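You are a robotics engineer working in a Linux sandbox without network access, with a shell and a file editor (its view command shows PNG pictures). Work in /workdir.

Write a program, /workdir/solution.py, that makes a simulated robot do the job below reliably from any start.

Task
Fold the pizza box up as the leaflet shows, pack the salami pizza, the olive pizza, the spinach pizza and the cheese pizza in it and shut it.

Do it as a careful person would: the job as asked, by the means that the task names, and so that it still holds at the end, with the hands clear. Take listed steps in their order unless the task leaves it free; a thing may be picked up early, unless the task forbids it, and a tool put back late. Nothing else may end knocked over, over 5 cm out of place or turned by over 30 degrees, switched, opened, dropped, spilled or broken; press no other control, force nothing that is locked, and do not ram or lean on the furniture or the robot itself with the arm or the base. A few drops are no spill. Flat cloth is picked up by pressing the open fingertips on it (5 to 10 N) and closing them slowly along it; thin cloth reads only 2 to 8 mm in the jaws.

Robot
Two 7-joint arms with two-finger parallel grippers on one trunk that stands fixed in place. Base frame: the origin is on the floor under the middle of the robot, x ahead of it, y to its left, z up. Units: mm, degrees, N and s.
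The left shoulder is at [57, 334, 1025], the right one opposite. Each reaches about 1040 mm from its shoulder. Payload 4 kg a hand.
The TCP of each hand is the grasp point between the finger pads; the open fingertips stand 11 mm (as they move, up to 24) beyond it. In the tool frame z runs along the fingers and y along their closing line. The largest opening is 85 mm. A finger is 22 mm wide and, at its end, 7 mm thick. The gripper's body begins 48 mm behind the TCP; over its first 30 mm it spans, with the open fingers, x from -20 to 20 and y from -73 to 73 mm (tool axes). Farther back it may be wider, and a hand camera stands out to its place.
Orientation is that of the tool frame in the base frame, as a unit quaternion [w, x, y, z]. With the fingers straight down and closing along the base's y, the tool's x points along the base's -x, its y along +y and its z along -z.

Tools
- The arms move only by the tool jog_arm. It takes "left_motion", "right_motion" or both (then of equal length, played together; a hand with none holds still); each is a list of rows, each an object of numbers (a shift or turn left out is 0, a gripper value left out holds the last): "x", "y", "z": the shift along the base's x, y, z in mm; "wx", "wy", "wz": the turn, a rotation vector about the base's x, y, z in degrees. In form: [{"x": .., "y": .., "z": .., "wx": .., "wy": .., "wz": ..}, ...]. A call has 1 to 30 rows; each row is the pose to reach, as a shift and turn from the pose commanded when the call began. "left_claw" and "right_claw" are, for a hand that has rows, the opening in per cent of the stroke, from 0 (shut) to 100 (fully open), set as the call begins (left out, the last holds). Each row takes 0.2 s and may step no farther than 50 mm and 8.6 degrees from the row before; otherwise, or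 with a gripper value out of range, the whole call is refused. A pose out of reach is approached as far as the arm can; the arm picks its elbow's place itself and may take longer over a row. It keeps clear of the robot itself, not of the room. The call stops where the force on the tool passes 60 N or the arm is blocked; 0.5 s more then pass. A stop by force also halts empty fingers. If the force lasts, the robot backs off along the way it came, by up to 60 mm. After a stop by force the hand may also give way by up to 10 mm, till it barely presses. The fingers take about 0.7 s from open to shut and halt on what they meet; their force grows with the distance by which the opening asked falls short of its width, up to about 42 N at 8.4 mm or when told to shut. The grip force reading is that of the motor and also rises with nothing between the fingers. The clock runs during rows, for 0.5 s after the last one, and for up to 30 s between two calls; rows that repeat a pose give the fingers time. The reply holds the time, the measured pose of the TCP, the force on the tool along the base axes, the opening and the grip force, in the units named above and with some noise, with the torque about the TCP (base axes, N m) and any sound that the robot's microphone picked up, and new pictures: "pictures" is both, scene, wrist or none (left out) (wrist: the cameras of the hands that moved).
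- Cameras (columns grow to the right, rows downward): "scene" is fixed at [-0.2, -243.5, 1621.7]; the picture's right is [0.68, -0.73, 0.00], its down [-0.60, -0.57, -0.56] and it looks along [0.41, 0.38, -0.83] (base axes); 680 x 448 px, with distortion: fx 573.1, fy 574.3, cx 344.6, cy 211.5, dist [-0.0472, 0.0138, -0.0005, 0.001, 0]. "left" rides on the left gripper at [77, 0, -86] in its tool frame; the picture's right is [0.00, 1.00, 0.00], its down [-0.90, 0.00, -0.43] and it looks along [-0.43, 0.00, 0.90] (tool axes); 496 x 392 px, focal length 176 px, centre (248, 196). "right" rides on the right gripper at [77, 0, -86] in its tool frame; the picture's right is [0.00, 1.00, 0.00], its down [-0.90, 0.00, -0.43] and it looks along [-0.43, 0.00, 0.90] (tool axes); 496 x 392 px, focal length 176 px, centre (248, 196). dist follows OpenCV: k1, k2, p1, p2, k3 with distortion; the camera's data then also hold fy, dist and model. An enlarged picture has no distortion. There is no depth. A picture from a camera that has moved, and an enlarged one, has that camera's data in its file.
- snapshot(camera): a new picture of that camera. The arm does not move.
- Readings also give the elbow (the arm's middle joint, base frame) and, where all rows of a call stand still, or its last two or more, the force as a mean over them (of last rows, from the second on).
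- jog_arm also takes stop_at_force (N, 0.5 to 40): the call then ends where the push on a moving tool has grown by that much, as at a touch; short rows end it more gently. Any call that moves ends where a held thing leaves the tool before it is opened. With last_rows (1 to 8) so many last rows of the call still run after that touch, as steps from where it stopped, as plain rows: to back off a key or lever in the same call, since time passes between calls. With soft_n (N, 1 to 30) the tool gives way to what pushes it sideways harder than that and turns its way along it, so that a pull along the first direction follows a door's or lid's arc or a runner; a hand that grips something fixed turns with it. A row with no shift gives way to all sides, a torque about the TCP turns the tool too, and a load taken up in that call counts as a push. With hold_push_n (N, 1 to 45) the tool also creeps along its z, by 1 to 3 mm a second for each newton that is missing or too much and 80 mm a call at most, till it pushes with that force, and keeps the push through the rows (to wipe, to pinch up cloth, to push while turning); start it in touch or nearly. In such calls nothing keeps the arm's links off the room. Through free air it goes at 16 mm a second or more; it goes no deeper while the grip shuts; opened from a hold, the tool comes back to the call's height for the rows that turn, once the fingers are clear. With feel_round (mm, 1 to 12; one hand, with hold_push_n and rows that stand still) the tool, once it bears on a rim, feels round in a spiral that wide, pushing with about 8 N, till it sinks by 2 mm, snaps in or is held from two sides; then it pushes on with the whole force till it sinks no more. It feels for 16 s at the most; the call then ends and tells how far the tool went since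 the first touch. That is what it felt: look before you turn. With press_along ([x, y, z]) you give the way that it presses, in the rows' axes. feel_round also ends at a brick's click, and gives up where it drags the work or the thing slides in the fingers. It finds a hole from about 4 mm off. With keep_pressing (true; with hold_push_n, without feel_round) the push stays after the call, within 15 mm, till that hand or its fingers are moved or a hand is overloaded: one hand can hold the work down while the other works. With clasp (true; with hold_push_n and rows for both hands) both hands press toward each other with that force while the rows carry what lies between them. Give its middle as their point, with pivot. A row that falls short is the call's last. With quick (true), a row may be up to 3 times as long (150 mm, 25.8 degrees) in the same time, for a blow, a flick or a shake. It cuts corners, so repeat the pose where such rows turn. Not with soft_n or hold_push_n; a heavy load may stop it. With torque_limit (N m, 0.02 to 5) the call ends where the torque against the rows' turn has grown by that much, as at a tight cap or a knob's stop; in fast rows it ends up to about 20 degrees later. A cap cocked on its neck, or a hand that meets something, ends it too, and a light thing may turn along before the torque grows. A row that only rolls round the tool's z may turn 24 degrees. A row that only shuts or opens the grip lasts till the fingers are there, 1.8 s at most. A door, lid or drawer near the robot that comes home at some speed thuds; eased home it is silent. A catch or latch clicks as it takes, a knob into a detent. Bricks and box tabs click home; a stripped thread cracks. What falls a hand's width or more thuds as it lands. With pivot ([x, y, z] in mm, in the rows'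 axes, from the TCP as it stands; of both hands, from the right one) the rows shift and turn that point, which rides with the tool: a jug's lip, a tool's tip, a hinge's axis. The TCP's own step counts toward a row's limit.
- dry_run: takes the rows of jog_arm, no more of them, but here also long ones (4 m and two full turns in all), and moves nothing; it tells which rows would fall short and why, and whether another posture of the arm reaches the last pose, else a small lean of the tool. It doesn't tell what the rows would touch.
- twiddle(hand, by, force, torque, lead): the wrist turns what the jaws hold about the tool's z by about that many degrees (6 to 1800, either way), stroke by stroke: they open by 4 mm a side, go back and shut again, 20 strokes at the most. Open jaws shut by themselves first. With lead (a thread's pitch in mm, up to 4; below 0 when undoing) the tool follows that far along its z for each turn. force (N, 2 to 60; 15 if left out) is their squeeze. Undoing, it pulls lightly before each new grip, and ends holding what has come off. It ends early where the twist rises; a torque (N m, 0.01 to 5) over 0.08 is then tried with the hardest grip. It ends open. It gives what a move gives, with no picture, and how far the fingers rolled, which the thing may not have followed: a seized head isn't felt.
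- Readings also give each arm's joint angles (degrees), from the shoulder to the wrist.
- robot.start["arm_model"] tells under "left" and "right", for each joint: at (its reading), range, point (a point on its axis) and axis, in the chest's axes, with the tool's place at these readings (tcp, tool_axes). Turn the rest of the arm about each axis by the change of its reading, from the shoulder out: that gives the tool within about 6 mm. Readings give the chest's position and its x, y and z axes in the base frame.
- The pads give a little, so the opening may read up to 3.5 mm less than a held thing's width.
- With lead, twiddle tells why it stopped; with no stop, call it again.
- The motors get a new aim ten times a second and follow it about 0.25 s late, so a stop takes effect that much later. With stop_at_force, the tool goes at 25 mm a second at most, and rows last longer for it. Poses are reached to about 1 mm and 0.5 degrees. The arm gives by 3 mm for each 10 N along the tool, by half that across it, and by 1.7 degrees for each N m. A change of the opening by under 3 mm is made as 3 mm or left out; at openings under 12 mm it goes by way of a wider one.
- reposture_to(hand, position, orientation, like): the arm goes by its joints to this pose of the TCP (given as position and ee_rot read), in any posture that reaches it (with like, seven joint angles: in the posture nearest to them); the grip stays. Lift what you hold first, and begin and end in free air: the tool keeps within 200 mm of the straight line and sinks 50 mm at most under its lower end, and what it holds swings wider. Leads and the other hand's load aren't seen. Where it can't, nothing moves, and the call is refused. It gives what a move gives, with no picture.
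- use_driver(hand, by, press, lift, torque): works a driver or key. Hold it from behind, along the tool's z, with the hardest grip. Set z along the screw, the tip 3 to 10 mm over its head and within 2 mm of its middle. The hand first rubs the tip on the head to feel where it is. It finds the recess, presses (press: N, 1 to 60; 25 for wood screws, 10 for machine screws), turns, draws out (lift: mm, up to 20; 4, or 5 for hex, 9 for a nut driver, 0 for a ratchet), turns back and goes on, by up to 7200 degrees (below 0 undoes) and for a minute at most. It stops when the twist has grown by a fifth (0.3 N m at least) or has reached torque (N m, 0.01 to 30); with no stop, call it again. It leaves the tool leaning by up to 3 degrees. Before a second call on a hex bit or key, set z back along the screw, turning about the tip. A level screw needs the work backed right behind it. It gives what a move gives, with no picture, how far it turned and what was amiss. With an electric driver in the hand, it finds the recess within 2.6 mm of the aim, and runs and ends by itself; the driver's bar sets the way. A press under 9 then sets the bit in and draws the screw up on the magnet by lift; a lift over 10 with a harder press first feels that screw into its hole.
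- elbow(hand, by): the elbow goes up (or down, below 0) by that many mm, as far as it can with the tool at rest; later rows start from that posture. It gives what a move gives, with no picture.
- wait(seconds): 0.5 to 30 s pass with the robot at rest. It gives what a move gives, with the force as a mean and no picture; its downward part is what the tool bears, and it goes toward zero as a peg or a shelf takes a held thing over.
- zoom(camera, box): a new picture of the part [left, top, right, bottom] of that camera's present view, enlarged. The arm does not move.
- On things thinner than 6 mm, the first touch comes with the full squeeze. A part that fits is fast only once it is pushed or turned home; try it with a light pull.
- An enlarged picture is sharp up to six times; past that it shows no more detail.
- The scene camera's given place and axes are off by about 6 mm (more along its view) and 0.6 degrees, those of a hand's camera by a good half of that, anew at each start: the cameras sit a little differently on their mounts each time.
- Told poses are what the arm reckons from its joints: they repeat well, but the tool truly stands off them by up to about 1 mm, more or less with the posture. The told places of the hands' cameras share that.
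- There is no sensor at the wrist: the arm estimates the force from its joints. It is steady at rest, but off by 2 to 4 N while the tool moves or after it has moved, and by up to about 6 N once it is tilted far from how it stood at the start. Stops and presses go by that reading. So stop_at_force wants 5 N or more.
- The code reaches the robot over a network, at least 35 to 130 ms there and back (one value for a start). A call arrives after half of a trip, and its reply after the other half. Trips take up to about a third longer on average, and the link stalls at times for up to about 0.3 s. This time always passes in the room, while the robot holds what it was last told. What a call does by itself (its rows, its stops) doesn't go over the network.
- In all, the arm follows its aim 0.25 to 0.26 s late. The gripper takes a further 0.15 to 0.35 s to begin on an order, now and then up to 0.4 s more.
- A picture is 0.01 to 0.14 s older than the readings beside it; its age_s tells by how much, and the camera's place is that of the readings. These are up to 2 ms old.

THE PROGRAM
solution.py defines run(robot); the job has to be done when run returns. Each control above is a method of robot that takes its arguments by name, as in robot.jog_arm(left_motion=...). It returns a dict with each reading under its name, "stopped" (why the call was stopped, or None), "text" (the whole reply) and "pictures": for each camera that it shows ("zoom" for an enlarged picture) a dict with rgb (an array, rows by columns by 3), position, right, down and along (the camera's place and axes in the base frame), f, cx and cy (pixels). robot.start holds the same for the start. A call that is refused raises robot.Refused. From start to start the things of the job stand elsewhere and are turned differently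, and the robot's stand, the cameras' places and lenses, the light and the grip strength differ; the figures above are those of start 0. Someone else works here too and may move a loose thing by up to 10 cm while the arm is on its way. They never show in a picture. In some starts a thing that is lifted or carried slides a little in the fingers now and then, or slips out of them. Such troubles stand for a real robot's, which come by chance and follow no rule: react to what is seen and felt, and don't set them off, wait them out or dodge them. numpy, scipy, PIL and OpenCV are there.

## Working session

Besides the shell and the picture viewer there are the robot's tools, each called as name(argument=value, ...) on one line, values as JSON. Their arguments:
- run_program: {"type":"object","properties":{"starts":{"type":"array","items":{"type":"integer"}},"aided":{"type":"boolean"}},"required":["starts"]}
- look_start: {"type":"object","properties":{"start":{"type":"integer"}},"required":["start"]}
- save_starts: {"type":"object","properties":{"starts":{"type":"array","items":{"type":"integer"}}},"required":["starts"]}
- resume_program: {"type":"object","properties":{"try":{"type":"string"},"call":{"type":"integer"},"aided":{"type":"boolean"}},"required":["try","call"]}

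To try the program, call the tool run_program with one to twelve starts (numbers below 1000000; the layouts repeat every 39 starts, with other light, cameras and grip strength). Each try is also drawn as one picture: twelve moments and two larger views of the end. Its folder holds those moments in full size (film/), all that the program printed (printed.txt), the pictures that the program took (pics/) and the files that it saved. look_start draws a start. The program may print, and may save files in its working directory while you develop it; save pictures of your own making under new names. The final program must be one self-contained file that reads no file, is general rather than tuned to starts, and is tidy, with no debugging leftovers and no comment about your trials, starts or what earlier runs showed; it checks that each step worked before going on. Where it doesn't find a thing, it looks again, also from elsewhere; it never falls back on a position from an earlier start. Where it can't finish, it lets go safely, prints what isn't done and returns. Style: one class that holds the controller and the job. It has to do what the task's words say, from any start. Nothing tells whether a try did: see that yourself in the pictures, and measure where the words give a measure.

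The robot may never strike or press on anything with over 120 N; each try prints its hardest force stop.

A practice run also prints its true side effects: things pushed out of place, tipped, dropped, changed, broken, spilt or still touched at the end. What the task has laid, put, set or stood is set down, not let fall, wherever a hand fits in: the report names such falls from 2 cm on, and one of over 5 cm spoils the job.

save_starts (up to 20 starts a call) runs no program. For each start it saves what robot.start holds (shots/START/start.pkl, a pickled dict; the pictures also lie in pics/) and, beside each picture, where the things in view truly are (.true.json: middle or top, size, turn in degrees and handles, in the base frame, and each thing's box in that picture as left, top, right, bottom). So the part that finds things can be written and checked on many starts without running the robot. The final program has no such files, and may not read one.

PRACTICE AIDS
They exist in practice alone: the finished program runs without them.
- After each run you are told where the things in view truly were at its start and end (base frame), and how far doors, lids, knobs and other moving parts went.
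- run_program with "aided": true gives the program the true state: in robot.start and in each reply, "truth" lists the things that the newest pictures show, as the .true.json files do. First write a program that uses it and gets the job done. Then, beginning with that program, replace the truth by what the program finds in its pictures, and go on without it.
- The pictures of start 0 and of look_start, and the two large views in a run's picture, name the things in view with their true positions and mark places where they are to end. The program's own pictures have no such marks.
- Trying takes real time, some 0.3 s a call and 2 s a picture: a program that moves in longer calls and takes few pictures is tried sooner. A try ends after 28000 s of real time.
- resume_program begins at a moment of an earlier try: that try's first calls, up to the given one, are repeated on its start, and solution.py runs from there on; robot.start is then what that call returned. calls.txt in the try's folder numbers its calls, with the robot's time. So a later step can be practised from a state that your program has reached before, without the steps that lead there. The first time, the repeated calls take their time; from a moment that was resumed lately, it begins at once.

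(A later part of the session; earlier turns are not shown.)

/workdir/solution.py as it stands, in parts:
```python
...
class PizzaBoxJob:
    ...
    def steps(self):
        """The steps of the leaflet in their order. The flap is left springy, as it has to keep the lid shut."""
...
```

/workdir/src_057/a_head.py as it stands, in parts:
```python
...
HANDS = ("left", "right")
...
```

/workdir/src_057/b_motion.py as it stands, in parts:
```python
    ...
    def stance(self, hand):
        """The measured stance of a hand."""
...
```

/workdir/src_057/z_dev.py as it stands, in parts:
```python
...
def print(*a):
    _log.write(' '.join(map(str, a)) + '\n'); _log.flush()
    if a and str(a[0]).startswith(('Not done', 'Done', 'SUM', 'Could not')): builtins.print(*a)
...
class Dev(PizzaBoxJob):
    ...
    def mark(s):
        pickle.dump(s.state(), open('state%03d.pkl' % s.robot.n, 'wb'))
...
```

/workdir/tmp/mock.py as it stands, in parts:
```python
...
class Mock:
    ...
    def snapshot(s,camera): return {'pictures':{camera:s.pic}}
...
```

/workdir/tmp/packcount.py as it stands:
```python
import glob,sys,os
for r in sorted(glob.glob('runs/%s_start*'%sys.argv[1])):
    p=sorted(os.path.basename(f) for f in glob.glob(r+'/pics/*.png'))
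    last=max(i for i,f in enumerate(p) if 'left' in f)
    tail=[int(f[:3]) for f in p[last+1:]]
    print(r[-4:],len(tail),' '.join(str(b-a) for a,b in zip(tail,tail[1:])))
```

```bash
cd /workdir; cat src/f_fold.py; cat dev/lg.sh; python3 tmp/packcount.py 059 | cut -c1-20
```

```text
    # ---------------------------------------------------------------- folding

    def lift_edge(self, hand, crease, out, length, yaw, lean, start, to, force):
        """Presses a pad against a flat panel's cut edge and carries the edge up round its crease."""
        lean = np.array(lean) - 5.5 * out

        def pad(distance, w):
            return self.by_corner(self.at(*(crease + out * distance), w, yaw, lean), 60, 30, out)

        self.move(hand, pad(length + 6, 80), pad(length + 6, 80), opening=60)
        self.move(hand, pad(length + 6, 20), pad(length + 6, 5))
        self.move(hand, pad(length + 6, -5), step=1, stop_at_force=6)
        self.press(hand, force, (*-out, -0.15), rows=8)
        if (self.in_box(self.stance(hand)) - self.in_box(pad(length, 0)))[:2] @ out < -11:
            self.shift(hand, (0, 0, 15), (0, 0, 60))
            return
        arc = start + np.degrees(np.cumsum([1.5, 1.5, 2, 2, 3, 3, 4, 4, 5] + [6] * 10) / length)
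        arc = [length * (self.direction(angle) - self.direction(start)) for angle in (*arc[arc < to - 2], to, to)]
        self.shift(hand, *[(*(out * distance), w) for distance, w in arc])
        clear = out * (14 - arc[-1][0])
        self.shift(hand, (*(out * 12), 0), (*clear, 0), (*clear, 50))

    def bend_over(self, hand, crease, out, length, yaw, lean, to, force, dwell):
        """Pushes a raised panel well past upright with the shut fingers, so that its crease sets."""
        floor = 2 + 11 * np.sin(np.radians(np.hypot(*lean)))

        def tip(distance, w):
            return self.at(*(crease + out * distance), max(w, floor), yaw, lean)

        self.move(hand, tip(length + 15, 80), tip(length + 15, 80), opening=0)
        way = [tip(length + 15, 12), tip(length + 15, 2)]
        for angle in np.r_[15, np.arange(25, to - 4, 12), to, to]:
            cos, sin = self.direction(angle)
            if angle <= 90:
                way.append(tip(length * cos + 1.5 * sin + 10.5, length * sin - 13.5))
            else:
                bulge = np.interp(angle, [120, 135], [1, 0])
                way.append(tip((length - 8) * cos + 1.5 * sin + 6.5 + 6 * bulge,
                               1.5 + (length - 8) * sin - 1.5 * cos - 8 * bulge))
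        self.move(hand, *way)
        if force:
            self.press(hand, force)
            self.wait(dwell)
        self.move(hand, tip(-5, 38), tip(35, 45), tip(38, 85))

    def fold(self, name, hand, along, lean, spot, to, least, rest, force=0, dwell=0):
        """Folds a panel up with one hand, at a place along its crease, while the other pins the card at the spot.

        The panel is bent to an angle, and held there with a force for a time, so that it springs back to its rest.
        That is done again, harder, till it stands at the least angle.
        """
        _, crease, out, outline = PANELS[name]
        out = np.array(out)
        crease = crease + along * np.abs(out[::-1])
        length = np.max((np.array(outline) - crease) @ out)
        yaw = WORK_YAW[hand] if out[0] else 180
        panel = (hand, crease, out, length, yaw, (0, lean * WORK_LEAN[hand]))
        bends, lowest = 0, 15
        for attempt in range(10):
            self.hold(OTHER[hand], spot, (*(crease - out * 25), 110, *panel[4:]), out)
            self.locate(hand, name, also=self.at(*(crease + out * 55), 110, *panel[4:]))
            if not self.holds(OTHER[hand], spot):
                continue
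            if self.angle(name) >= least - 2 * max(bends - 1, 0):
                self.expect({name: min(self.angle(name), rest + 3)})
                return
            if self.angle(name) < lowest:
                self.lift_edge(*panel, start=self.angle(name), to=52, force=EDGE_FORCES[attempt % 3])
                self.expect({name: 22})
                lowest = 15
            else:
                self.bend_over(*panel, to + 3 * bends, force and force + 3 * bends, dwell)
                self.expect({name: rest})
                bends, lowest = bends + 1, 22
        raise RuntimeError("the %s would not stand" % name)

    def tuck_ear(self, name, hand, lean, spot):
        """Sweeps an ear inward with one finger and pinches it against its side wall."""
        across = 1 if name.startswith("far") else -1
        along = PANELS[name][2][1]
        lean = lean * WORK_LEAN[hand]

        def jaws(inner, v, opening, w=16):
            return self.at(across * (inner + opening / 2), along * v + np.tan(np.radians(lean)) * (16 - w),
                           w - self.shortening(opening), WORK_YAW[hand], (0, lean))

        sweep = []
        for angle in range(0, 140, 15):
            cos, sin = self.direction(angle)
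            sweep.append((91.5 - 30 * sin + 1.5 * cos + 12.5 * np.clip((100 - angle) / 20, 0, 1),
                          93.2 + 30 * cos + 1.5 * sin + 11 * np.clip(angle / 10, -1, 1)))
        for attempt in range(6):
            self.hold(OTHER[hand], spot, (across * 25, along * 85, 110, WORK_YAW[hand], (0, lean)))
            self.locate(hand, PANELS[name][0], name)
            if not self.holds(OTHER[hand], spot):
                continue
            if attempt and self.angle(name) > 60:
                self.expect({name: 95})
                return
            self.move(hand, jaws(131, 112, 10, 75), jaws(131, 112, 10, 75), opening=10)
            self.move(hand, jaws(131, 112, 10), jaws(118, 112, 10), jaws(*sweep[0], 10), step=25)
            self.move(hand, *[jaws(*point, 42) for point in sweep[:1] + sweep], jaws(69, 79, 42), step=20, opening=42)
            self.move(hand, *[jaws(85.5, 78, 6)] * 8, opening=6)
            self.move(hand, *[jaws(79.5, 78, 18)] * 3, jaws(79.5, 78, 18, 75), opening=18)
            self.expect({name: 95})
        raise RuntimeError("the %s would not stay in" % name)

    def lift_front(self, spot):
        """Raises the inner wall off the table, so that a finger fits under it."""
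        for attempt in range(5):
            self.hold("left", spot, (0, -210, 110, 0), (0, -1))
            self.locate("right", "inner wall")
            if not self.holds("left", spot):
                continue
            if self.angle("inner wall") > 18:
                return
            self.lift_edge("right", np.array([0, -148]), np.array([0, -1]), 49, 0, (0, 0),
                           start=0, to=66, force=EDGE_FORCES[attempt % 3])
            self.expect({"inner wall": 32})
        raise RuntimeError("the front wall could not be lifted")

    def roll_front(self):
        """Pushes the front wall up and rolls the inner wall over it. Ends with the fingers astride both."""

        def finger(v, w, offset, lean=0):
            return self.by_corner(self.at(-45, v - 96.6, w + 1.5, 0, (0, lean)), 42, offset, (0, 1))

        way = [finger(-116, 20, 28), finger(-112, 1.5, 28)]
        for wall, bend in ((0, 20), (2, 35), (5, 50), (10, 65), (20, 70), (35, 72), (50, 75)):
            cos, sin = self.direction(wall + bend)
            v, w = MIRROR * (48.1 * self.direction(wall) + 6.6 * self.direction(wall + bend / 5))
            if wall + bend <= 90:
                way.append(finger(v - 46 * cos - 1.5 * sin - 5, max(w + 46 * sin - 13, 1), 28))
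            else:
                bulge = np.interp(wall + bend, [120, 135], [1, 0])
                way.append(finger(v - 39 * cos - 1.5 * sin - 6 * bulge, w + 39 * sin - 1.5 * cos - 8 * bulge, 28))
        for v, w, lean in ((-6, 75, 10), (10, 73, 18), (22, 68, 24), (29, 61, 26), (32, 54, 26),
                           (33, 46, 24), (33, 38, 18), (32, 30, 10), (31, 24, 3)):
            way += [finger(v, w, 21, lean)] * 2
        self.move("right", finger(-116, 60, 28), finger(-116, 60, 28), opening=42)
        self.move("right", *way)
        self.move("right", *[self.at(-45, -87.6, w, 0) for w in (20, 14, 14, 14, 8, 6, 6)], opening=26)
        self.move("right", *[self.at(-45, -92.6, 6, 0)] * 3, opening=14)

    def latch_front(self):
        """Presses the wall's top down while the other hand guides the tabs over their slots."""
        self.let_go()
        top = [self.at(60, v, w, 270, (-20, 0)) for v, w in ((-40, 110), (-92, 85), (-92, 62))]
        self.move("left", *top, opening=0)
        self.clicks = 0
        for attempt in range(4):
            self.press("left", 25)
            self.press("left", 45, (0, 0.1, -1), rows=10, keep_pressing=True)
            for opening in (0, 13):
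                self.move("right", *[self.at(-45, -93.3, 6, 0)] * 4, opening=opening)
            if self.clicks:
                break
            self.shift("left", (0, 0, 25), (0, 0, 25))
            self.settle("left")
            self.move("left", self.at(45, -92 - 3 * (-1) ** attempt, 62, 270, (-20, 0)))
        self.shift("left", (0, 0, 25), (0, 0, 25), (0, 40, 70))
        self.settle("left")
        self.move("left", self.resting("left", DRAG_SPOTS["left"], 130), opening=20)
        self.move("right", *[self.at(-45, -93.3, 6, 0)] * 3, self.at(-45, -93.3, 75, 0),
                  self.at(-20, -60, 130, 0, (0, 15)), opening=34)

    def fold_front(self):
        """Steps 4 and 5 of the leaflet: the front wall, and the inner wall with its tabs."""
        self.lift_front((0, 35))
        self.roll_front()
        self.latch_front()
        self.expect({"near side": 89.5, "far side": 89.5, "near front ear": 90, "far front ear": 90,
                     "front wall": 90, "wall top": 90, "inner wall": 90})
        self.locate("right", "front wall")
        if self.angle("front wall") < 80:
            raise RuntimeError("the front wall did not latch")

    @staticmethod
    def on_lid(wall, crease, along, inward):
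        """The (v, w) of a place along the lid and inward of it, at these angles of back wall and lid crease."""
        way = PizzaBoxJob.direction(wall + crease)
        return (96.6, 1.5) + 48.1 * PizzaBoxJob.direction(wall) + along * way + inward * MIRROR * way[::-1]

    def raise_lid(self):
        """Step 7 of the leaflet: lifts the lid by a wing, then pushes it upright till the back crease sets."""

        def on_wing(wall, inward=16):
            return self.at(87.4 - 0.105 * inward, *self.on_lid(wall, 0, 125, inward), 270, (6, wall - 35))

        def behind(wall):
            return self.at(0, *self.on_lid(wall, 0, 183.3, -1.5) + (11, -22), 270)

        for _ in range(7):
            wall = self.angle("back wall")
            self.hold("right", (0, -35), (60, 300, 130 + 3 * wall, 270, (0, -15)), force=25, lean=35)
            self.locate("left", "back wall", also=self.at(-20, 170, 130 + 3 * wall, 270, (0, -15)))
            wall = self.angle("back wall")
            if not self.holds("right", (0, -35)):
                continue
            if wall > 28:
                self.move("left", self.at(0, 330, 280, 270, (0, -15)))
                self.let_go()
                return
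            if wall < 9:
                self.move("left", on_wing(wall, 90), on_wing(wall, 90), on_wing(wall), opening=34)
                self.move("left", *[on_wing(wall)] * 3, opening=0)
                self.move("left", *map(on_wing, (10, 20, 30, 40, 52, 45, 35, 25, 15, 15)), step=20)
                self.move("left", *[on_wing(15)] * 3, on_wing(15, 90), opening=34)
                self.expect({"back wall": 14})
            else:
                self.move("left", self.at(0, 385, 170, 270), self.at(0, 365, 25, 270), opening=0)
                self.move("left", *map(behind, np.linspace(wall, 99, 15)), step=25)
                self.wait(15)
                self.move("left", *map(behind, range(90, 39, -10)), self.at(0, 330, 260, 270), step=25)
                self.expect({"back wall": 40})
        raise RuntimeError("the lid could not be raised")

#!/bin/bash
# lg.sh RUN_startN from to [width]
awk -v a=$2 -v b=$3 'BEGIN{n=a} { if (match($0,/^#[0-9]+/)) n=substr($0,2,RLENGTH-1)+0; else if (NR==1) n=0; if (n>=a && n<=b) print }' /workdir/runs/$1/log.txt | if [ -z "$P" ]; then sed -E 's/(cheese|spinach|olive|salami) pizza \[[^]]*\] y[-0-9.]+ t[0-9]+ ?//g'; else cat; fi | sed -E 's/ +/ /g; s/\[ /[/g; s/ \]/]/g; s/ -?0\.[0-9]? -?0\.[0-9]?\]/]/g' | grep -v "^ T: *$" | cut -c1-${4:-200}
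2012 38 3 4 3 5 4 3 
2013 39 3 3 3 6 4 3 
2014 42 3 3 3 5 3 3 
2015 1 
2016 42 3 3 4 4 3 3 
2017 38 3 3 4 5 4 3 
2018 41 3 3 4 5 4 3 
2019 43 3 4 4 3 3 3 
2020 38 3 3 4 5 4 3 
2021 38 3 3 3 7 4 3 
2022 38 3 4 3 6 4 3 
2023 39 3 4 4 3 7 5 
```

View /workdir/runs/059_start2015/film.png

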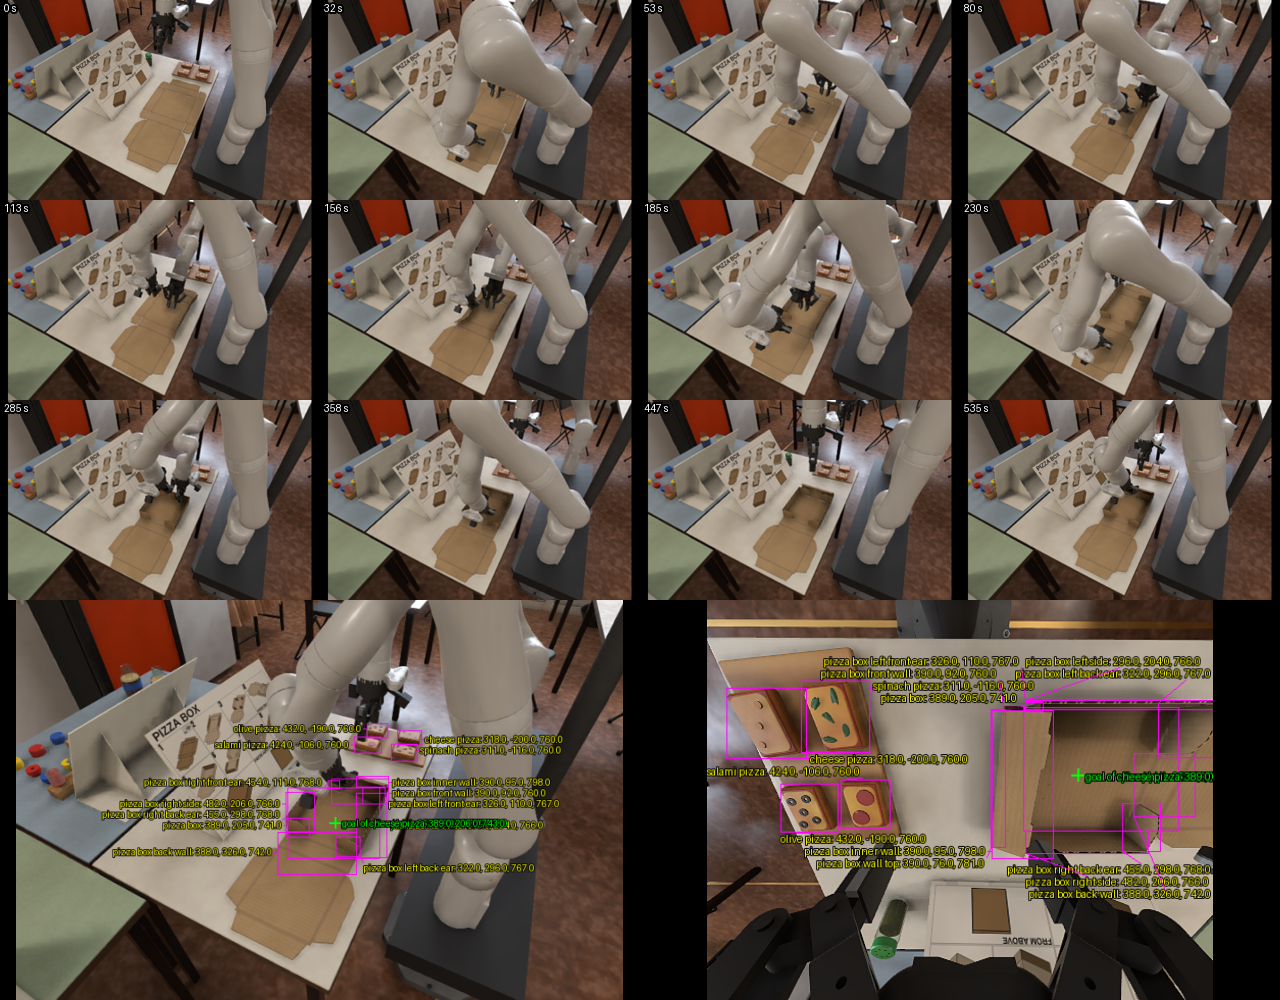

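```bash
cd /workdir && cat src/build.py | head -70; cat src/z_dev.py; ls src; awk '$2>235 && $2<362' runs/059_start2015/calls.txt | tr '\n' ';'; echo; ls runs/059_start2015/pics | grep png | tr '\n' ' '
```

```text
"""build.py script.py [run call]  -> dev solution;  build.py final -> tidy solution"""
import sys,glob,pickle,base64
parts=sorted(glob.glob('/workdir/src/[a-y]_*.py'))
src='\n\n'.join(open(p).read().strip('\n') for p in parts).replace('class PizzaBoxJob:\n\n','class PizzaBoxJob:\n    """The two arms, what their cameras see, and the job."""\n\n').rstrip()+'\n'
if sys.argv[1]=='final':
    src+='\n\ndef run(robot):\n    PizzaBoxJob(robot).run()\n'
else:
    call=0; state=None
    if len(sys.argv)>3:
        call=int(sys.argv[3]); state=pickle.load(open(glob.glob('/workdir/runs/%s*/state%03d.pkl'%(sys.argv[2],call))[0],'rb'))
    src+=open('/workdir/src/z_dev.py').read()+'CALL0=%d\nimport base64\nSTATE=pickle.loads(base64.b64decode(%r))\n'%(call,base64.b64encode(pickle.dumps(state)))+open('/workdir/dev/'+sys.argv[1]).read()
open('/workdir/solution.py','w').write(src); compile(src,'s','exec')


# ======================= development harness (not part of the final program)
import pickle, time, traceback, builtins
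np.set_printoptions(precision=1, suppress=True, linewidth=220)
_log = open('log.txt', 'w')
def print(*a):
    _log.write(' '.join(map(str, a)) + '\n'); _log.flush()
    if a and str(a[0]).startswith(('Not done', 'Done', 'SUM', 'Could not')): builtins.print(*a)
class Spy:
    def __init__(s, robot):
        s.robot = robot; s.Refused = robot.Refused; s.start = robot.start; s.n = CALL0; s.T = {}; s.job = None; s.pic = 0
        if 'left_position' not in s.start: s.start = s.wait(seconds=.5)
    def truth(s, r):
        tr = r.get('truth')
        if not tr: return
        if isinstance(tr, dict): tr = tr.get('things', tr)
        out = []
        for t in tr:
            o = s.T.get(t['name']); s.T[t['name']] = t
            if 'now' in t and abs(t['now'] - s.T.get('_' + t['name'], 0)) > .95:
                s.T['_' + t['name']] = t['now']
                out.append('%s=%.0f' % (t['name'][10:].replace('left ', 'N').replace('right ', 'F').replace(' ', '_'), t['now']))
            if 'tilt' in t and o and (np.abs(np.subtract(o['centre'], t['centre'])).max() > 1.5 or abs(o['yaw'] - t['yaw']) > 1 or o['tilt'] != t['tilt']):
                out.insert(0, '%s %s y%s t%s' % (t['name'], [int(x) for x in t['centre']], t['yaw'], t['tilt']))
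        if out: print('      T:', ' '.join(dict.fromkeys(out)))
    def __getattr__(s, name):
        def call(**k):
            import sys
            f = sys._getframe(1); tags = []
            while f and len(tags) < 1:
                if f.f_code.co_name not in ('move_both', 'move', 'shift', 'press', 'wait', 'look', '<listcomp>', '<lambda>', 'locate'): tags.append(f.f_code.co_name)
                f = f.f_back
            try: r = getattr(s.robot, name)(**k)
            except s.Refused as e:
                print('REFUSED', tags, e); raise
            s.n += 1; j = s.job
            if name == 'jog_arm' and j:
                keep = j.reply; j.reply = r; msg = ''
                for h in HANDS:
                    if h + '_motion' in k:
                        st = j.stance(h); msg += '%s %s F%s o%.1f g%.0f ' % (h[0].upper(), np.r_[j.in_box(st), st[3] - j.estimate[YAW], st[4:] @ j.turn()[:2, :2]], j.force(h), r[h + '_opening'], r[h + '_grip_force'])
                j.reply = keep
                extra = [l for l in r['text'].split('\n') if not l.startswith(('time_s', 'left_', 'right_', 'chest', 'truth', 'stops so far', 'left joints', 'right joints'))]
                extra = re.sub(r'the force on the tool changed by as much.*', 'touch', ' | '.join(extra)).replace('the held thing left the tool; the commanded pose is now the measured one', 'LEFT')
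                print('#%d %.0fs %s' % (s.n, r['time_s'], tags[0]), msg, extra[:220])
            s.truth(r)
            return r
        return call
class Dev(PizzaBoxJob):
    def force(self, hand): return self.reply[hand + "_wrist_force"] @ self.turn()
    def make_view(s, hand, picture):
        v = super().make_view(hand, picture); s.robot.pic += 1
        rec = dict(hand=hand, picture=dict(picture, rgb=cv2.imencode('.png', picture['rgb'])[1]), reply={k: x for k, x in s.reply.items() if k not in ('pictures', 'truth')},
                   aim=s.aim, estimate=s.estimate.copy(), T=dict(s.robot.T), call=s.robot.n, state=s.state())
        pickle.dump(rec, open('v%03d.pkl' % s.robot.n, 'wb')); v['call'] = s.robot.n
        return v
    def state(s):
        return {k: x for k, x in vars(s).items() if k not in ('robot', 'reply', 'rims', 'steps', 'move')}
    def report(s, tag=''):
        T = s.robot.T; b = T.get('pizza box'); e = s.estimate; out = []
        for n, i in FOLD.items():
            t = T.get('pizza box ' + n.replace('near', 'left').replace('far', 'right').replace('wing', 'lid wing').replace('flap', 'lid flap'))
            if (t and abs(t['now'] - e[i]) > 2) or (not t and abs(e[i]) > 1 and not b): out.append('%s %.0f(%s)' % (n, e[i], t and round(t['now'])))
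        print('   E#%d' % s.robot.n, tag, e[:4], 'err', b and e[:4] - [*b['centre'][:2], 740, b['yaw']], ', '.join(out))
    def calibrate(s, views, table=None):
        ok = super().calibrate(views, table); s.report('calib %s L%s R%s' % (ok, np.round(s.estimate[MOUNT['left']], 2), np.round(s.estimate[MOUNT['right']], 2))); return ok
    def track(s, views, estimate, worked):
        r = super().track(views, estimate, worked); s.worth = getattr(s, 'worth', []) + [round(float(r[1]), 2)]; return r
    def locate(s, hand, *worked, **k):
        s.worth = []
        try: v = super().locate(hand, *worked, **k)
        finally: s.report('%s %s %s' % (hand[0].upper(), s.worth, ' '.join('[%s %.0f]' % (n, s.angle(n)) for n in worked)))
        s.mark(); return v
    def confirm(s, view, pose):
        r = super().confirm(view, pose); print('   C', r if r is None else r - pose, '%.2f' % s.fit_pizza([view], pose)[1]); return r
    def find_pizzas(s, views, middle, reach):
        r = super().find_pizzas(views, middle, reach)
        if len(views) < 2: return r
        T = [t for n, t in s.robot.T.items() if n.endswith(' pizza')]; out = []
        for n, p in r:
            t = min(T, key=lambda t: s.apart(p, t['centre'])) if T else None
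            out.append('%s%s %s' % (n, '(!%s)' % t['name'] if t and t['name'] != n + ' pizza' else '', np.r_[p[:3] - t['centre'] - (0, 0, 6), (p[3] - t['yaw']) % 180 - 90, p[4:], t['tilt']] if t else p))
        print('   P#%d' % s.robot.n, '; '.join(out)); return r
    def in_hand(s):
        r = super().in_hand(); print('   H#%d' % s.robot.n, r, s.reply['right_grip_force']); return r
    def lid_is_down(s):
        r = super().lid_is_down(); print('   LID', r); return r
    def attempt(s, name, step):
        s.mark(); print('STEP', s.robot.n, name); return super().attempt(name, step)
    def mark(s):
        pickle.dump(s.state(), open('state%03d.pkl' % s.robot.n, 'wb'))
def run(robot):
    spy = Spy(robot); job = Dev(spy); spy.job = job; vars(job).update(STATE or {}); t0 = time.time()
    try: script(job)
    except Exception: print(traceback.format_exc()); builtins.print(traceback.format_exc().splitlines()[-1])
    print('real time', time.time() - t0, 'cpu', time.process_time())
a_head.py
b_motion.py
build.py
c_vision.py
d_survey.py
e_track.py
f_fold.py
g_pizza.py
h_job.py
z_dev.py
145 235.7 s jog_arm;146 237.7 s jog_arm;147 238.6 s jog_arm;148 239.7 s wait;149 239.8 s snapshot;150 241.5 s jog_arm;151 242.5 s wait;152 246.5 s jog_arm;153 247.5 s wait;154 247.6 s snapshot;155 248.9 s jog_arm;156 252.2 s jog_arm;157 254.0 s jog_arm;158 255.1 s wait;159 255.1 s snapshot;160 256.4 s jog_arm;161 257.6 s jog_arm;162 259.6 s jog_arm;163 261.8 s jog_arm;164 265.3 s jog_arm;165 266.7 s jog_arm;166 267.6 s jog_arm;167 268.6 s wait;168 268.7 s snapshot;169 270.6 s jog_arm;170 277.1 s jog_arm;171 279.5 s jog_arm;172 280.3 s jog_arm;173 281.3 s jog_arm;174 282.4 s wait;175 284.9 s jog_arm;176 288.1 s jog_arm;177 289.1 s wait;178 294.9 s jog_arm;179 297.9 s jog_arm;180 301.7 s jog_arm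;181 303.9 s reposture_to;182 305.2 s reposture_to;183 306.2 s wait;184 311.0 s jog_arm;185 314.7 s jog_arm;186 315.8 s wait;187 315.8 s snapshot;188 319.8 s jog_arm;189 320.9 s wait;190 321.0 s snapshot;191 322.2 s jog_arm;192 325.5 s jog_arm;193 328.8 s jog_arm;194 330.8 s jog_arm;195 334.0 s jog_arm;196 335.0 s jog_arm;197 336.9 s jog_arm;198 338.0 s wait;199 338.0 s snapshot;200 342.1 s jog_arm;201 343.1 s wait;202 343.2 s snapshot;203 344.4 s jog_arm;204 347.8 s jog_arm;205 349.6 s jog_arm;206 350.6 s wait;207 350.7 s snapshot;208 352.6 s jog_arm;209 353.7 s wait;210 353.8 s snapshot;211 358.3 s jog_arm;212 359.4 s wait;213 359.4 s snapshot;
000_left.png 000_right.png 000_scene.png 009_left.png 010_right.png 014_left.png 015_right.png 019_left.png 020_right.png 032_left.png 035_left.png 042_right.png 045_right.png 056_right.png 060_right.png 070_right.png 074_right.png 081_right.png 087_left.png 090_left.png 101_left.png 104_left.png 114_left.png 117_left.png 121_left.png 130_left.png 137_left.png 142_right.png 152_right.png 155_right.png 164_right.png 167_right.png 176_right.png 182_left.png 187_right.png 197_right.png 219_left.png 223_left.png 233_left.png 236_left.png 241_right.png 244_right.png 248_right.png 254_left.png 259_right.png 263_right.png 269_left.png 274_right.png 281_left.png 286_right.png 292_left.png 298_right.png 313_left.png 318_right.png 325_left.png 330_right.png 336_left.png 342_right.png 348_left.png 353_right.png 358_left.png 364_right.png 
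```

```bash
cd /workdir && sed -n '/def track/,$p' src/e_track.py
```

```text
    def track(self, views, estimate, worked):
        """Fits the box near an estimate. Gives the fit and its worth: zero if it is not well fixed."""
        spread = self.spread()
        for name in PANELS:
            spread[FOLD[name]] = 12 if name in worked else 4 if estimate[FOLD[name]] > 5 else 0
        fitted = self.fit(views, estimate, spread)[0]
        estimate = np.r_[fitted[:4], estimate[4:]]
        for name in worked:
            estimate[FOLD[name]] = self.likeliest_angle(views, estimate, name)
            spread[FOLD[name]] = 4
        fitted, errors, share = self.fit(views, estimate, spread, (5, 3, 3))
        kept = [X, Y, YAW] + [FOLD[name] for name in worked]
        estimate[kept] = fitted[kept]
        return estimate, share * (max(errors[X], errors[Y], 2 * errors[YAW]) < 1.2)

    def locate(self, hand, *worked, also=None, shapes=()):
        """Finds the box anew, and the angles of the worked panels, from where a hand is and maybe a second stance.

        Shapes are sets of angles that the box may have taken instead of the expected ones. Gives the last view.
        """
        views, guesses = [], [self.estimate] + [self.shaped(angles) for angles in shapes]
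        if also is not None:
            views = self.look(hand)
            self.move(hand, also)
        start = self.aim[hand].copy()
        for offset in ((0, 0, 0), (0, 0, 70), (-40, -70 * WORK_LEAN[hand], 110)):
            if any(offset):
                self.move(hand, start + (*offset, 0, 0, 0))
            views = views[-1:] + self.look(hand)
            fits = [self.track(views, guess, worked) for guess in guesses]
            if max(worth for _, worth in fits) < 0.65:
                fits += [self.track(views, found, worked)
                         for guess in guesses for found in self.search(views, guess, 120, 30)]
            estimate, worth = max(fits, key=lambda fit: fit[1])
            if worth >= 0.5:
                self.estimate = estimate
                return views[-1]
        raise RuntimeError("the box was lost from sight")

    def holds(self, hand, spot):
        """Whether a hand still pins the card near a spot."""
        return self.holder == hand and np.hypot(*(self.in_box(self.stance(hand))[:2] - spot)) < 28

    def hold(self, hand, spot, other, against=(0, 0), force=42, lean=30):
        """Has one hand pin the card at a spot and takes the other to a place, yaw and lean in the box frame."""
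        if self.holds(hand, spot):
            self.move(OTHER[hand], self.at(*other))
            return
        self.let_go()
        for _ in range(4):
            self.move_both({hand: [self.resting(hand, spot, 110, lean)], OTHER[hand]: [self.at(*other)]}, {hand: 20})
            self.locate(hand)
            if self.angle("back wall") < 5 and self.misplaced(38, 9):
                self.place_box()
                continue
            self.move(hand, self.resting(hand, spot, 110, lean), self.resting(hand, spot, 60, lean))
            self.move(hand, self.resting(hand, spot, -8, lean), step=5, stop_at_force=8)
            if abs(self.stance(hand)[2] - self.resting(hand, spot, CARD, lean)[2]) < 4:
                self.press(hand, force, (*np.multiply(against, 0.35), -1), keep_pressing=True)
                self.holder = hand
                return
            self.shift(hand, (0, 0, 90))
        raise RuntimeError("the card could not be held down")

    def let_go(self):
        if self.holder:
            hand, self.holder = self.holder, None
            self.shift(hand, (0, 0, 32), (0, 0, 32), (0, 0, 115))
            self.settle(hand)
```

```bash
cd /workdir && cp solution.py solution_058.py && cat dev/all.py; cat > dev/tofront.py <<'E'
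def script(j):
    for name, step in j.steps()[:8]:
        j.mark(); print('STEP', j.robot.n, name); step()
    print('SUM ok')
E
python3 src/build.py tofront.py && python3 - <<'E'
from PIL import Image
o=Image.new('RGB',(496*3,392))
for i,n in enumerate(('187_right','197_right','223_left')):
    o.paste(Image.open('/workdir/runs/059_start2015/pics/%s.png'%n),(496*i,0))
o.save('/workdir/tmp/m.png')
E
```

```text
def script(j):
    j.run()
```

run_program(starts=[2015], aided=true)

```text
start 2015: the program ran to its end; ended at 374 s after 217 calls; force stops 0; side effects: none; picture: runs/060_start2015/film.png
truly, at the start (base frame, mm): pizza box middle [373.0, 162.0, 741.0], turned 2.0 degrees; salami pizza middle [424.0, -106.0, 760.0], turned 92.0 degrees; pizza box inside top [373.0, 164.0, 743.0], turned 2.0 degrees; olive pizza middle [432.0, -190.0, 760.0], turned 94.0 degrees; spinach pizza middle [311.0, -116.0, 760.0], turned 96.0 degrees; cheese pizza middle [318.0, -200.0, 760.0], turned 98.0 degrees; pizza box right side middle [488.0, 167.0, 741.0], turned to 0.0 degrees (shut 90.0, open 0.0); green shaker lid middle [670.0, -100.0, 820.0], turned -90.0 degrees; pizza box back wall middle [368.0, 283.0, 741.0], turned to -0.0 degrees (shut 90.0, open 0.0); pizza box right back ear middle [484.0, 287.0, 741.0], turned to 0.0 degrees (shut 90.0, open 0.0); serving board middle [371.0, -153.0, 745.0], turned 95.0 degrees; pizza box front wall middle [378.0, 41.0, 741.0], turned to -0.0 degrees (shut 90.0, open 0.0); pizza box right front ear middle [493.0, 44.0, 741.0], turned to -0.0 degrees (shut 90.0, open 0.0); leaflet middle [696.0, 183.0, 873.0], turned -92.0 degrees; pizza box wall top middle [379.0, 14.0, 741.0], turned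 to -0.0 degrees (shut 90.0, open 0.0); pizza box left side middle [257.0, 158.0, 741.0], turned to 0.0 degrees (shut 90.0, open 0.0)
truly, at the end (base frame, mm): pizza box middle [398.0, 214.0, 742.0], turned -1.0 degrees; salami pizza middle [424.0, -106.0, 760.0], turned 92.0 degrees; pizza box inside top [398.0, 216.0, 743.0], turned -1.0 degrees; olive pizza middle [432.0, -190.0, 760.0], turned 94.0 degrees; spinach pizza middle [311.0, -116.0, 760.0], turned 96.0 degrees; cheese pizza middle [318.0, -200.0, 760.0], turned 98.0 degrees; pizza box wall top middle [396.0, 121.0, 790.0], turned to 88.9 degrees (shut 90.0, open 0.0); pizza box inner wall middle [397.0, 125.0, 766.0], turned to 90.3 degrees (shut 90.0, open 0.0); pizza box front wall middle [396.0, 118.0, 766.0], turned to 89.4 degrees (shut 90.0, open 0.0); pizza box left front ear middle [334.0, 122.0, 766.0], turned to 89.6 degrees (shut 90.0, open 0.0); pizza box right front ear middle [459.0, 120.0, 766.0], turned to 89.6 degrees (shut 90.0, open 0.0); pizza box lid middle [401.0, 451.0, 741.0], turned to 0.1 degrees (shut 90.0, open 0.0); pizza box left side middle [306.0, 216.0, 766.0], turned to 89.2 degrees (shut 90.0, open 0.0); pizza box lid flap middle [402.0, 562.0, 742.0], turned to 0.1 degrees (shut 90.0, open 0.0); pizza box right side middle [489.0, 213.0, 766.0], turned to 89.2 degrees (shut 90.0, open 0.0); pizza box left lid wing middle [295.0, 455.0, 742.0], turned to 0.1 degrees (shut 90.0, open 0.0)
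truly, parts that move: pizza box right side turns from 90 (shut) to 0 (open) degrees: 0 at the start, 0 to 148.2 on the way, 89.2 at the end; pizza box back wall turns from 90 (shut) to 0 (open) degrees: -0 at the start, -1.2 to 0.1 on the way, -0.1 at the end; pizza box right back ear turns from 90 (shut) to 0 (open) degrees: 0 at the start, -34.7 to 172 on the way, 92.7 at the end; pizza box front wall turns from 90 (shut) to 0 (open) degrees: -0 at the start, -0.1 to 90.5 on the way, 89.4 at the end; pizza box right front ear turns from 90 (shut) to 0 (open) degrees: -0 at the start, -34.8 to 171.6 on the way, 89.6 at the end; pizza box wall top turns from 90 (shut) to 0 (open) degrees: -0 at the start, -0 to 90.3 on the way, 88.9 at the end; pizza box left side turns from 90 (shut) to 0 (open) degrees: 0 at the start, 0 to 143.1 on the way, 89.2 at the end; pizza box left back ear turns from 90 (shut) to 0 (open) degrees: 0 at the start, -19.6 to 172 on the way, 93.6 at the end
SUM ok
```

View /workdir/tmp/m.png

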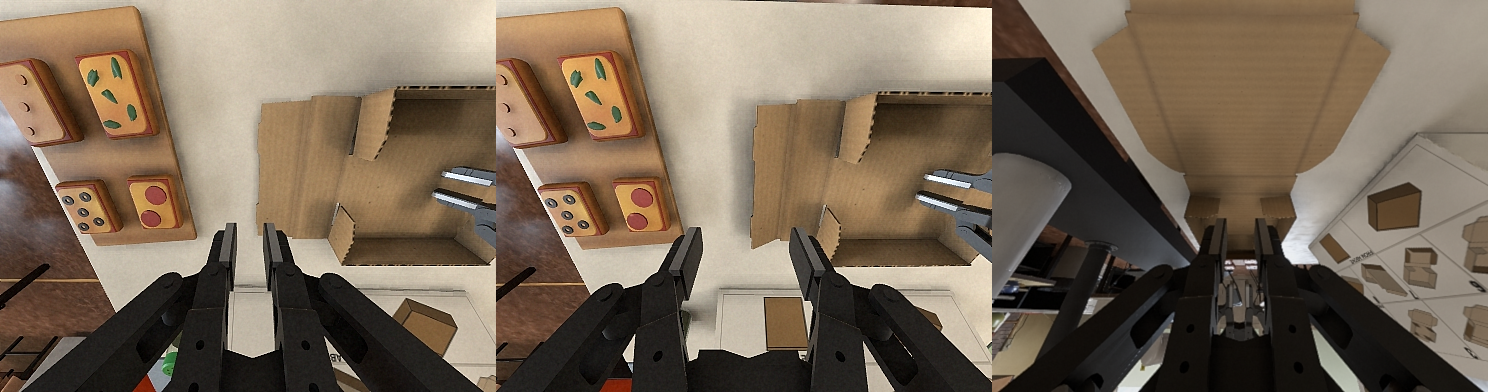

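```bash
cd /workdir && cat > dev/probe.py <<'E'
def script(j):
    r = j.robot.start
    builtins.print(' | '.join(l for l in r['text'].split('\n') if not l.startswith(('truth', 'chest')) and 'joint' not in l and 'elbow' not in l and 'torque' not in l)[:700])
    for h in HANDS: builtins.print(h, j.stance(h))
    for c in ('left', 'right', 'scene'): j.robot.snapshot(camera=c)
    print('SUM', j.robot.T['pizza box'])
E
python3 src/build.py probe.py; grep -n "STEP" runs/060_start2015/log.txt; dev/lg.sh 060_start2015 $(grep "STEP.*latch" runs/060_start2015/log.txt | cut -d' ' -f2) 217 210
```

```text
1:STEP 0 lay the blank square
18:STEP 26 fold the near side
48:STEP 60 fold the far side
108:STEP 126 tuck the far back ear
122:STEP 137 tuck the near back ear
144:STEP 156 tuck the near front ear
158:STEP 167 tuck the far front ear
172:STEP 178 fold and latch the front wall
#179 307s let_go L [-2.7 218.9 42.6 269.1 -0.5 -30.] F[0.6 0.5 -1.4] o20.8 g0 stopped in row 3 (left hand): LEFT
#180 308s let_go L [-2.7 218.2 122. 269.1 -0.5 -30.] F[0.5 0.5 -1.1] o20.8 g0 
#182 313s hold L [-0.1 25.8 115.1 269.6 0.1 -30.] F[0.2 0.5 -2.3] o20.8 g0 R [-0.1 -210.5 110.9 -0.2] F[1.9] o18.4 g0 
 E#184 L [0.89] [394.9 215.6 740.3 -0.2] err [-0.1 -0.4] far back ear 95(93)
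#185 316s hold L [-0.5 24.6 65.6 270. -0.2 -30.2] F[-0.2 -0. -2.4] o20.8 g0 
#186 319s hold L [0.4 25.1 8.2 270.2 0. -30.2] F[-0.] o20.8 g0 stopped in row 14 (left hand): touch
#187 321s hold L [0.8 24.1 7.6 270.2 0.1 -29.8] F[-2.3 9.8 39.4] o20.8 g4 
 E#189 R [0.97] [inner wall 6] [394.5 214.4 740.3 -0.3] err [-0.5 -0.6] far back ear 95(93), inner wall 6(0)
#190 324s lift_edge R [-0.4 -172.8 76.8 -0.1 -0. 5.5] F[-1.6 0.1 1.] o60.5 g0 
#191 326s lift_edge R [0.9 -172.9 2.5 -0.1 -0. 5.6] F[-2.2 1.1 1.1] o60.5 g0 
#192 329s lift_edge R [0.3 -172.4 -2.1 -0.1 -0. 5.5] F[-0.2 1.5 1.1] o60.5 g0 stopped in row 8 (right hand): touch
#193 331s lift_edge R [1.1 -165.3 -3.4 -0.4 -0.1 4.1] F[-1.5 -14.3 7.2] o62.4 g8 
#194 334s lift_edge R [1.1 -129.4 42.7 -0.1 -0.1 4.8] F[-2.1 -5.3 7.9] o61.6 g4 
 T: inner_wall=66 wall_top=14
#195 336s lift_edge R [0.5 -171.2 90. 0.1 -0.1 5.4] F[-1.1 1.9 0.4] o60.5 g0 
 T: inner_wall=30 wall_top=3
#196 337s hold R [-0.7 -201. 108.1 0.7 0.2 1.4] F[0.8 3.6 1.2] o60.5 g0 
 E#198 R [0.95] [inner wall 35] [395.1 214. 740.3 -0.4] err [0.1 -1.] far back ear 95(93), wall top 0(3), inner wall 35(30)
#199 340s roll_front R [-44.7 -240.6 58.6 -0.4] F[-0.9 3.2 1.5] o42.4 g0 
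#200 346s roll_front R [-44.4 -84.9 23.1 -0.3 -0.3 3.1] F[-0. 2.4 1.8] o42.9 g1 
 T: Nfront_ear=90 inner_wall=120 wall_top=13 front_wall=90 Fside=85 Nside=86 Ffront_ear=90
#201 349s roll_front R [-44.6 -86.4 6.1 -0.1] F[-0.8 4.4 2.6] o26.9 g2 stopped in row 7 (right hand): LEFT
 T: inner_wall=124 wall_top=34 Nside=87 Fside=87
#202 350s roll_front R [-44.9 -86.6 5.9 -0.1] F[0.7 4.7 0.2] o26.9 g2 
#203 351s roll_front R [-45.2 -92.6 3. 0.1] F[2. 6.8 1.8] o14.7 g11 
 T: wall_top=49
#204 353s let_go L [-0.3 20.6 39.3 270.4 0.2 -30.] F[0.2] o19.5 g0 stopped in row 3 (left hand): LEFT
 T: pizza box [397, 213, 744] y0.0 t1 wall_top=47 back_wall=-1
#205 354s let_go L [0.4 25.6 122.8 270.4 0.2 -30.] F[-0.5 -0.4 -1.] o19.5 g0 
 T: pizza box [397, 214, 742] y0.0 t0 inner_wall=122 wall_top=52 back_wall=0
#207 358s latch_front L [59.9 -91.5 61.2 269.9 -19.9 0.4] F[1.1] o0.0 g34 
 T: wall_top=54
#208 359s latch_front L [59.8 -91.4 52.7 269.9 -20. 0.4] F[-3.3 4.6 23.7] o0.0 g34 
 T: inner_wall=106 wall_top=70 Nside=88 Fside=88
#209 362s latch_front L [59.9 -91.5 52.4 269.8 -20. 0.3] F[-7.1 6. 47.] o0.0 g33 
#210 364s latch_front R [-44.9 -93.3 5.8 -0.1] F[-2.3] o9.1 g30 heard: click, click
 T: inner_wall=100 wall_top=81
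#211 366s latch_front R [-44.6 -92.9 6.1 -0.1] F[-1. 3.7 0.3] o13.1 g0 
 T: inner_wall=90 wall_top=90
#212 367s latch_front L [60.3 -50.5 98.1 269.9 -19.8 0.2] F[0.3 1. -0.9] o0.0 g34 
 T: wall_top=89
#214 370s latch_front L [-1.1 241.9 135.7 270.2 0.2 -30.3] F[0.1 0.1 -3.3] o20.0 g0 
#215 373s latch_front R [-19.6 -59.5 130.4 -0.1 -0.2 14.9] F[-2.4 -1.8 -0.3] o34.4 g0 
 E#217 R [0.82] [front wall 90] [397.6 214.9 740.3 -0.7] err [-0.4 0.9] far back ear 95(93)
SUM ok
real time 524.0522818565369 cpu 16.773634831
```

resume_program(try="059_start2015", call=170, aided=true)

```text
start 2015: the program ran to its end; ended at 277 s after 3 calls; force stops 0; side effects: pizza box is still touched; pizza box inner is still touched; picture: runs/061_start2015/film.png
truly, at the start (base frame, mm): pizza box middle [373.0, 162.0, 741.0], turned 2.0 degrees; salami pizza middle [424.0, -106.0, 760.0], turned 92.0 degrees; pizza box inside top [373.0, 164.0, 743.0], turned 2.0 degrees; olive pizza middle [432.0, -190.0, 760.0], turned 94.0 degrees; spinach pizza middle [311.0, -116.0, 760.0], turned 96.0 degrees; cheese pizza middle [318.0, -200.0, 760.0], turned 98.0 degrees; pizza box right side middle [488.0, 167.0, 741.0], turned to 0.0 degrees (shut 90.0, open 0.0); green shaker lid middle [670.0, -100.0, 820.0], turned -90.0 degrees; pizza box back wall middle [368.0, 283.0, 741.0], turned to -0.0 degrees (shut 90.0, open 0.0); pizza box right back ear middle [484.0, 287.0, 741.0], turned to 0.0 degrees (shut 90.0, open 0.0); serving board middle [371.0, -153.0, 745.0], turned 95.0 degrees; pizza box front wall middle [378.0, 41.0, 741.0], turned to -0.0 degrees (shut 90.0, open 0.0); pizza box right front ear middle [493.0, 44.0, 741.0], turned to -0.0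 degrees (shut 90.0, open 0.0); leaflet middle [696.0, 183.0, 873.0], turned -92.0 degrees; pizza box wall top middle [379.0, 14.0, 741.0], turned to -0.0 degrees (shut 90.0, open 0.0); pizza box left side middle [257.0, 158.0, 741.0], turned to 0.0 degrees (shut 90.0, open 0.0)
truly, at the end (base frame, mm): pizza box middle [399.0, 217.0, 741.0], turned 0.0 degrees; salami pizza middle [424.0, -106.0, 760.0], turned 92.0 degrees; pizza box inside top [399.0, 219.0, 743.0], turned 0.0 degrees; pizza box left front ear middle [335.0, 124.0, 768.0], turned to 90.7 degrees (shut 90.0, open 0.0); pizza box inner wall middle [399.0, 139.0, 780.0], turned to 117.9 degrees (shut 90.0, open 0.0); pizza box wall top middle [399.0, 121.0, 793.0], turned to 15.2 degrees (shut 90.0, open 0.0); pizza box front wall middle [399.0, 120.0, 766.0], turned to 89.6 degrees (shut 90.0, open 0.0); pizza box right back ear middle [466.0, 309.0, 768.0], turned to 92.1 degrees (shut 90.0, open 0.0); pizza box left back ear middle [332.0, 308.0, 767.0], turned to 94.7 degrees (shut 90.0, open 0.0); pizza box back wall middle [399.0, 338.0, 741.0], turned to 0.0 degrees (shut 90.0, open 0.0); pizza box left side middle [306.0, 217.0, 766.0], turned to 85.6 degrees (shut 90.0, open 0.0); pizza box right side middle [493.0, 217.0, 766.0], turned to 84.4 degrees (shut 90.0, open 0.0); pizza box lid middle [399.0, 453.0, 742.0], turned to -0.0 degrees (shut 90.0, open 0.0); pizza box right lid wing middle [504.0, 457.0, 742.0], turned to 0.1 degrees (shut 90.0, open 0.0); pizza box left lid wing middle [293.0, 456.0, 742.0], turned to 0.1 degrees (shut 90.0, open 0.0); serving board middle [371.0, -153.0, 745.0], turned 95.0 degrees
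truly, parts that move: pizza box right side turns from 90 (shut) to 0 (open) degrees: 0 at the start, 0 to 142.8 on the way, 84.4 at the end; pizza box back wall turns from 90 (shut) to 0 (open) degrees: -0 at the start, -0.7 to -0 on the way, 0 at the end; pizza box right back ear turns from 90 (shut) to 0 (open) degrees: 0 at the start, -19 to 172 on the way, 92.1 at the end; pizza box front wall turns from 90 (shut) to 0 (open) degrees: -0 at the start, -0 to 89.6 on the way, 89.6 at the end; pizza box right front ear turns from 90 (shut) to 0 (open) degrees: -0 at the start, -19 to 171.8 on the way, 89.5 at the end; pizza box wall top turns from 90 (shut) to 0 (open) degrees: -0 at the start, -0 to 15.2 on the way, 15.2 at the end; pizza box left side turns from 90 (shut) to 0 (open) degrees: 0 at the start, 0 to 144.4 on the way, 85.6 at the end; pizza box left back ear turns from 90 (shut) to 0 (open) degrees: 0 at the start, -23.2 to 172 on the way, 94.7 at the end
time_s: 277.1 | left_position: [400.6, 255.6, 768.8] | left_ee_rot: [0.183, 0.682, 0.685, -0.181] | left_wrist_force: [-0.9, 10.0, 39.7] | left_still pressing with: 42 | left_opening: 19.5 | left_grip_force: 3.8 | right_position: [354.8, 131.8, 787.6] | right_ee_rot: [0.001, 0.002, 1.0, 0.029] | right_wrist_force: [0.6, 3.2, 3.1] | right_opening: 42.4 | right_grip_force: 1.6
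left [400.7 243.7 748.  -89.7   0.2 -29.8]
right [354.9 133.2 763.6  -0.2   0.1   3.3]
SUM {'name': 'pizza box', 'centre': [399.0, 217.0, 741.0], 'size': [183.0, 193.0, 3.0], 'yaw': 0.0, 'tilt': 0, 'foot_top_z': [740.0, 743.0]}
```

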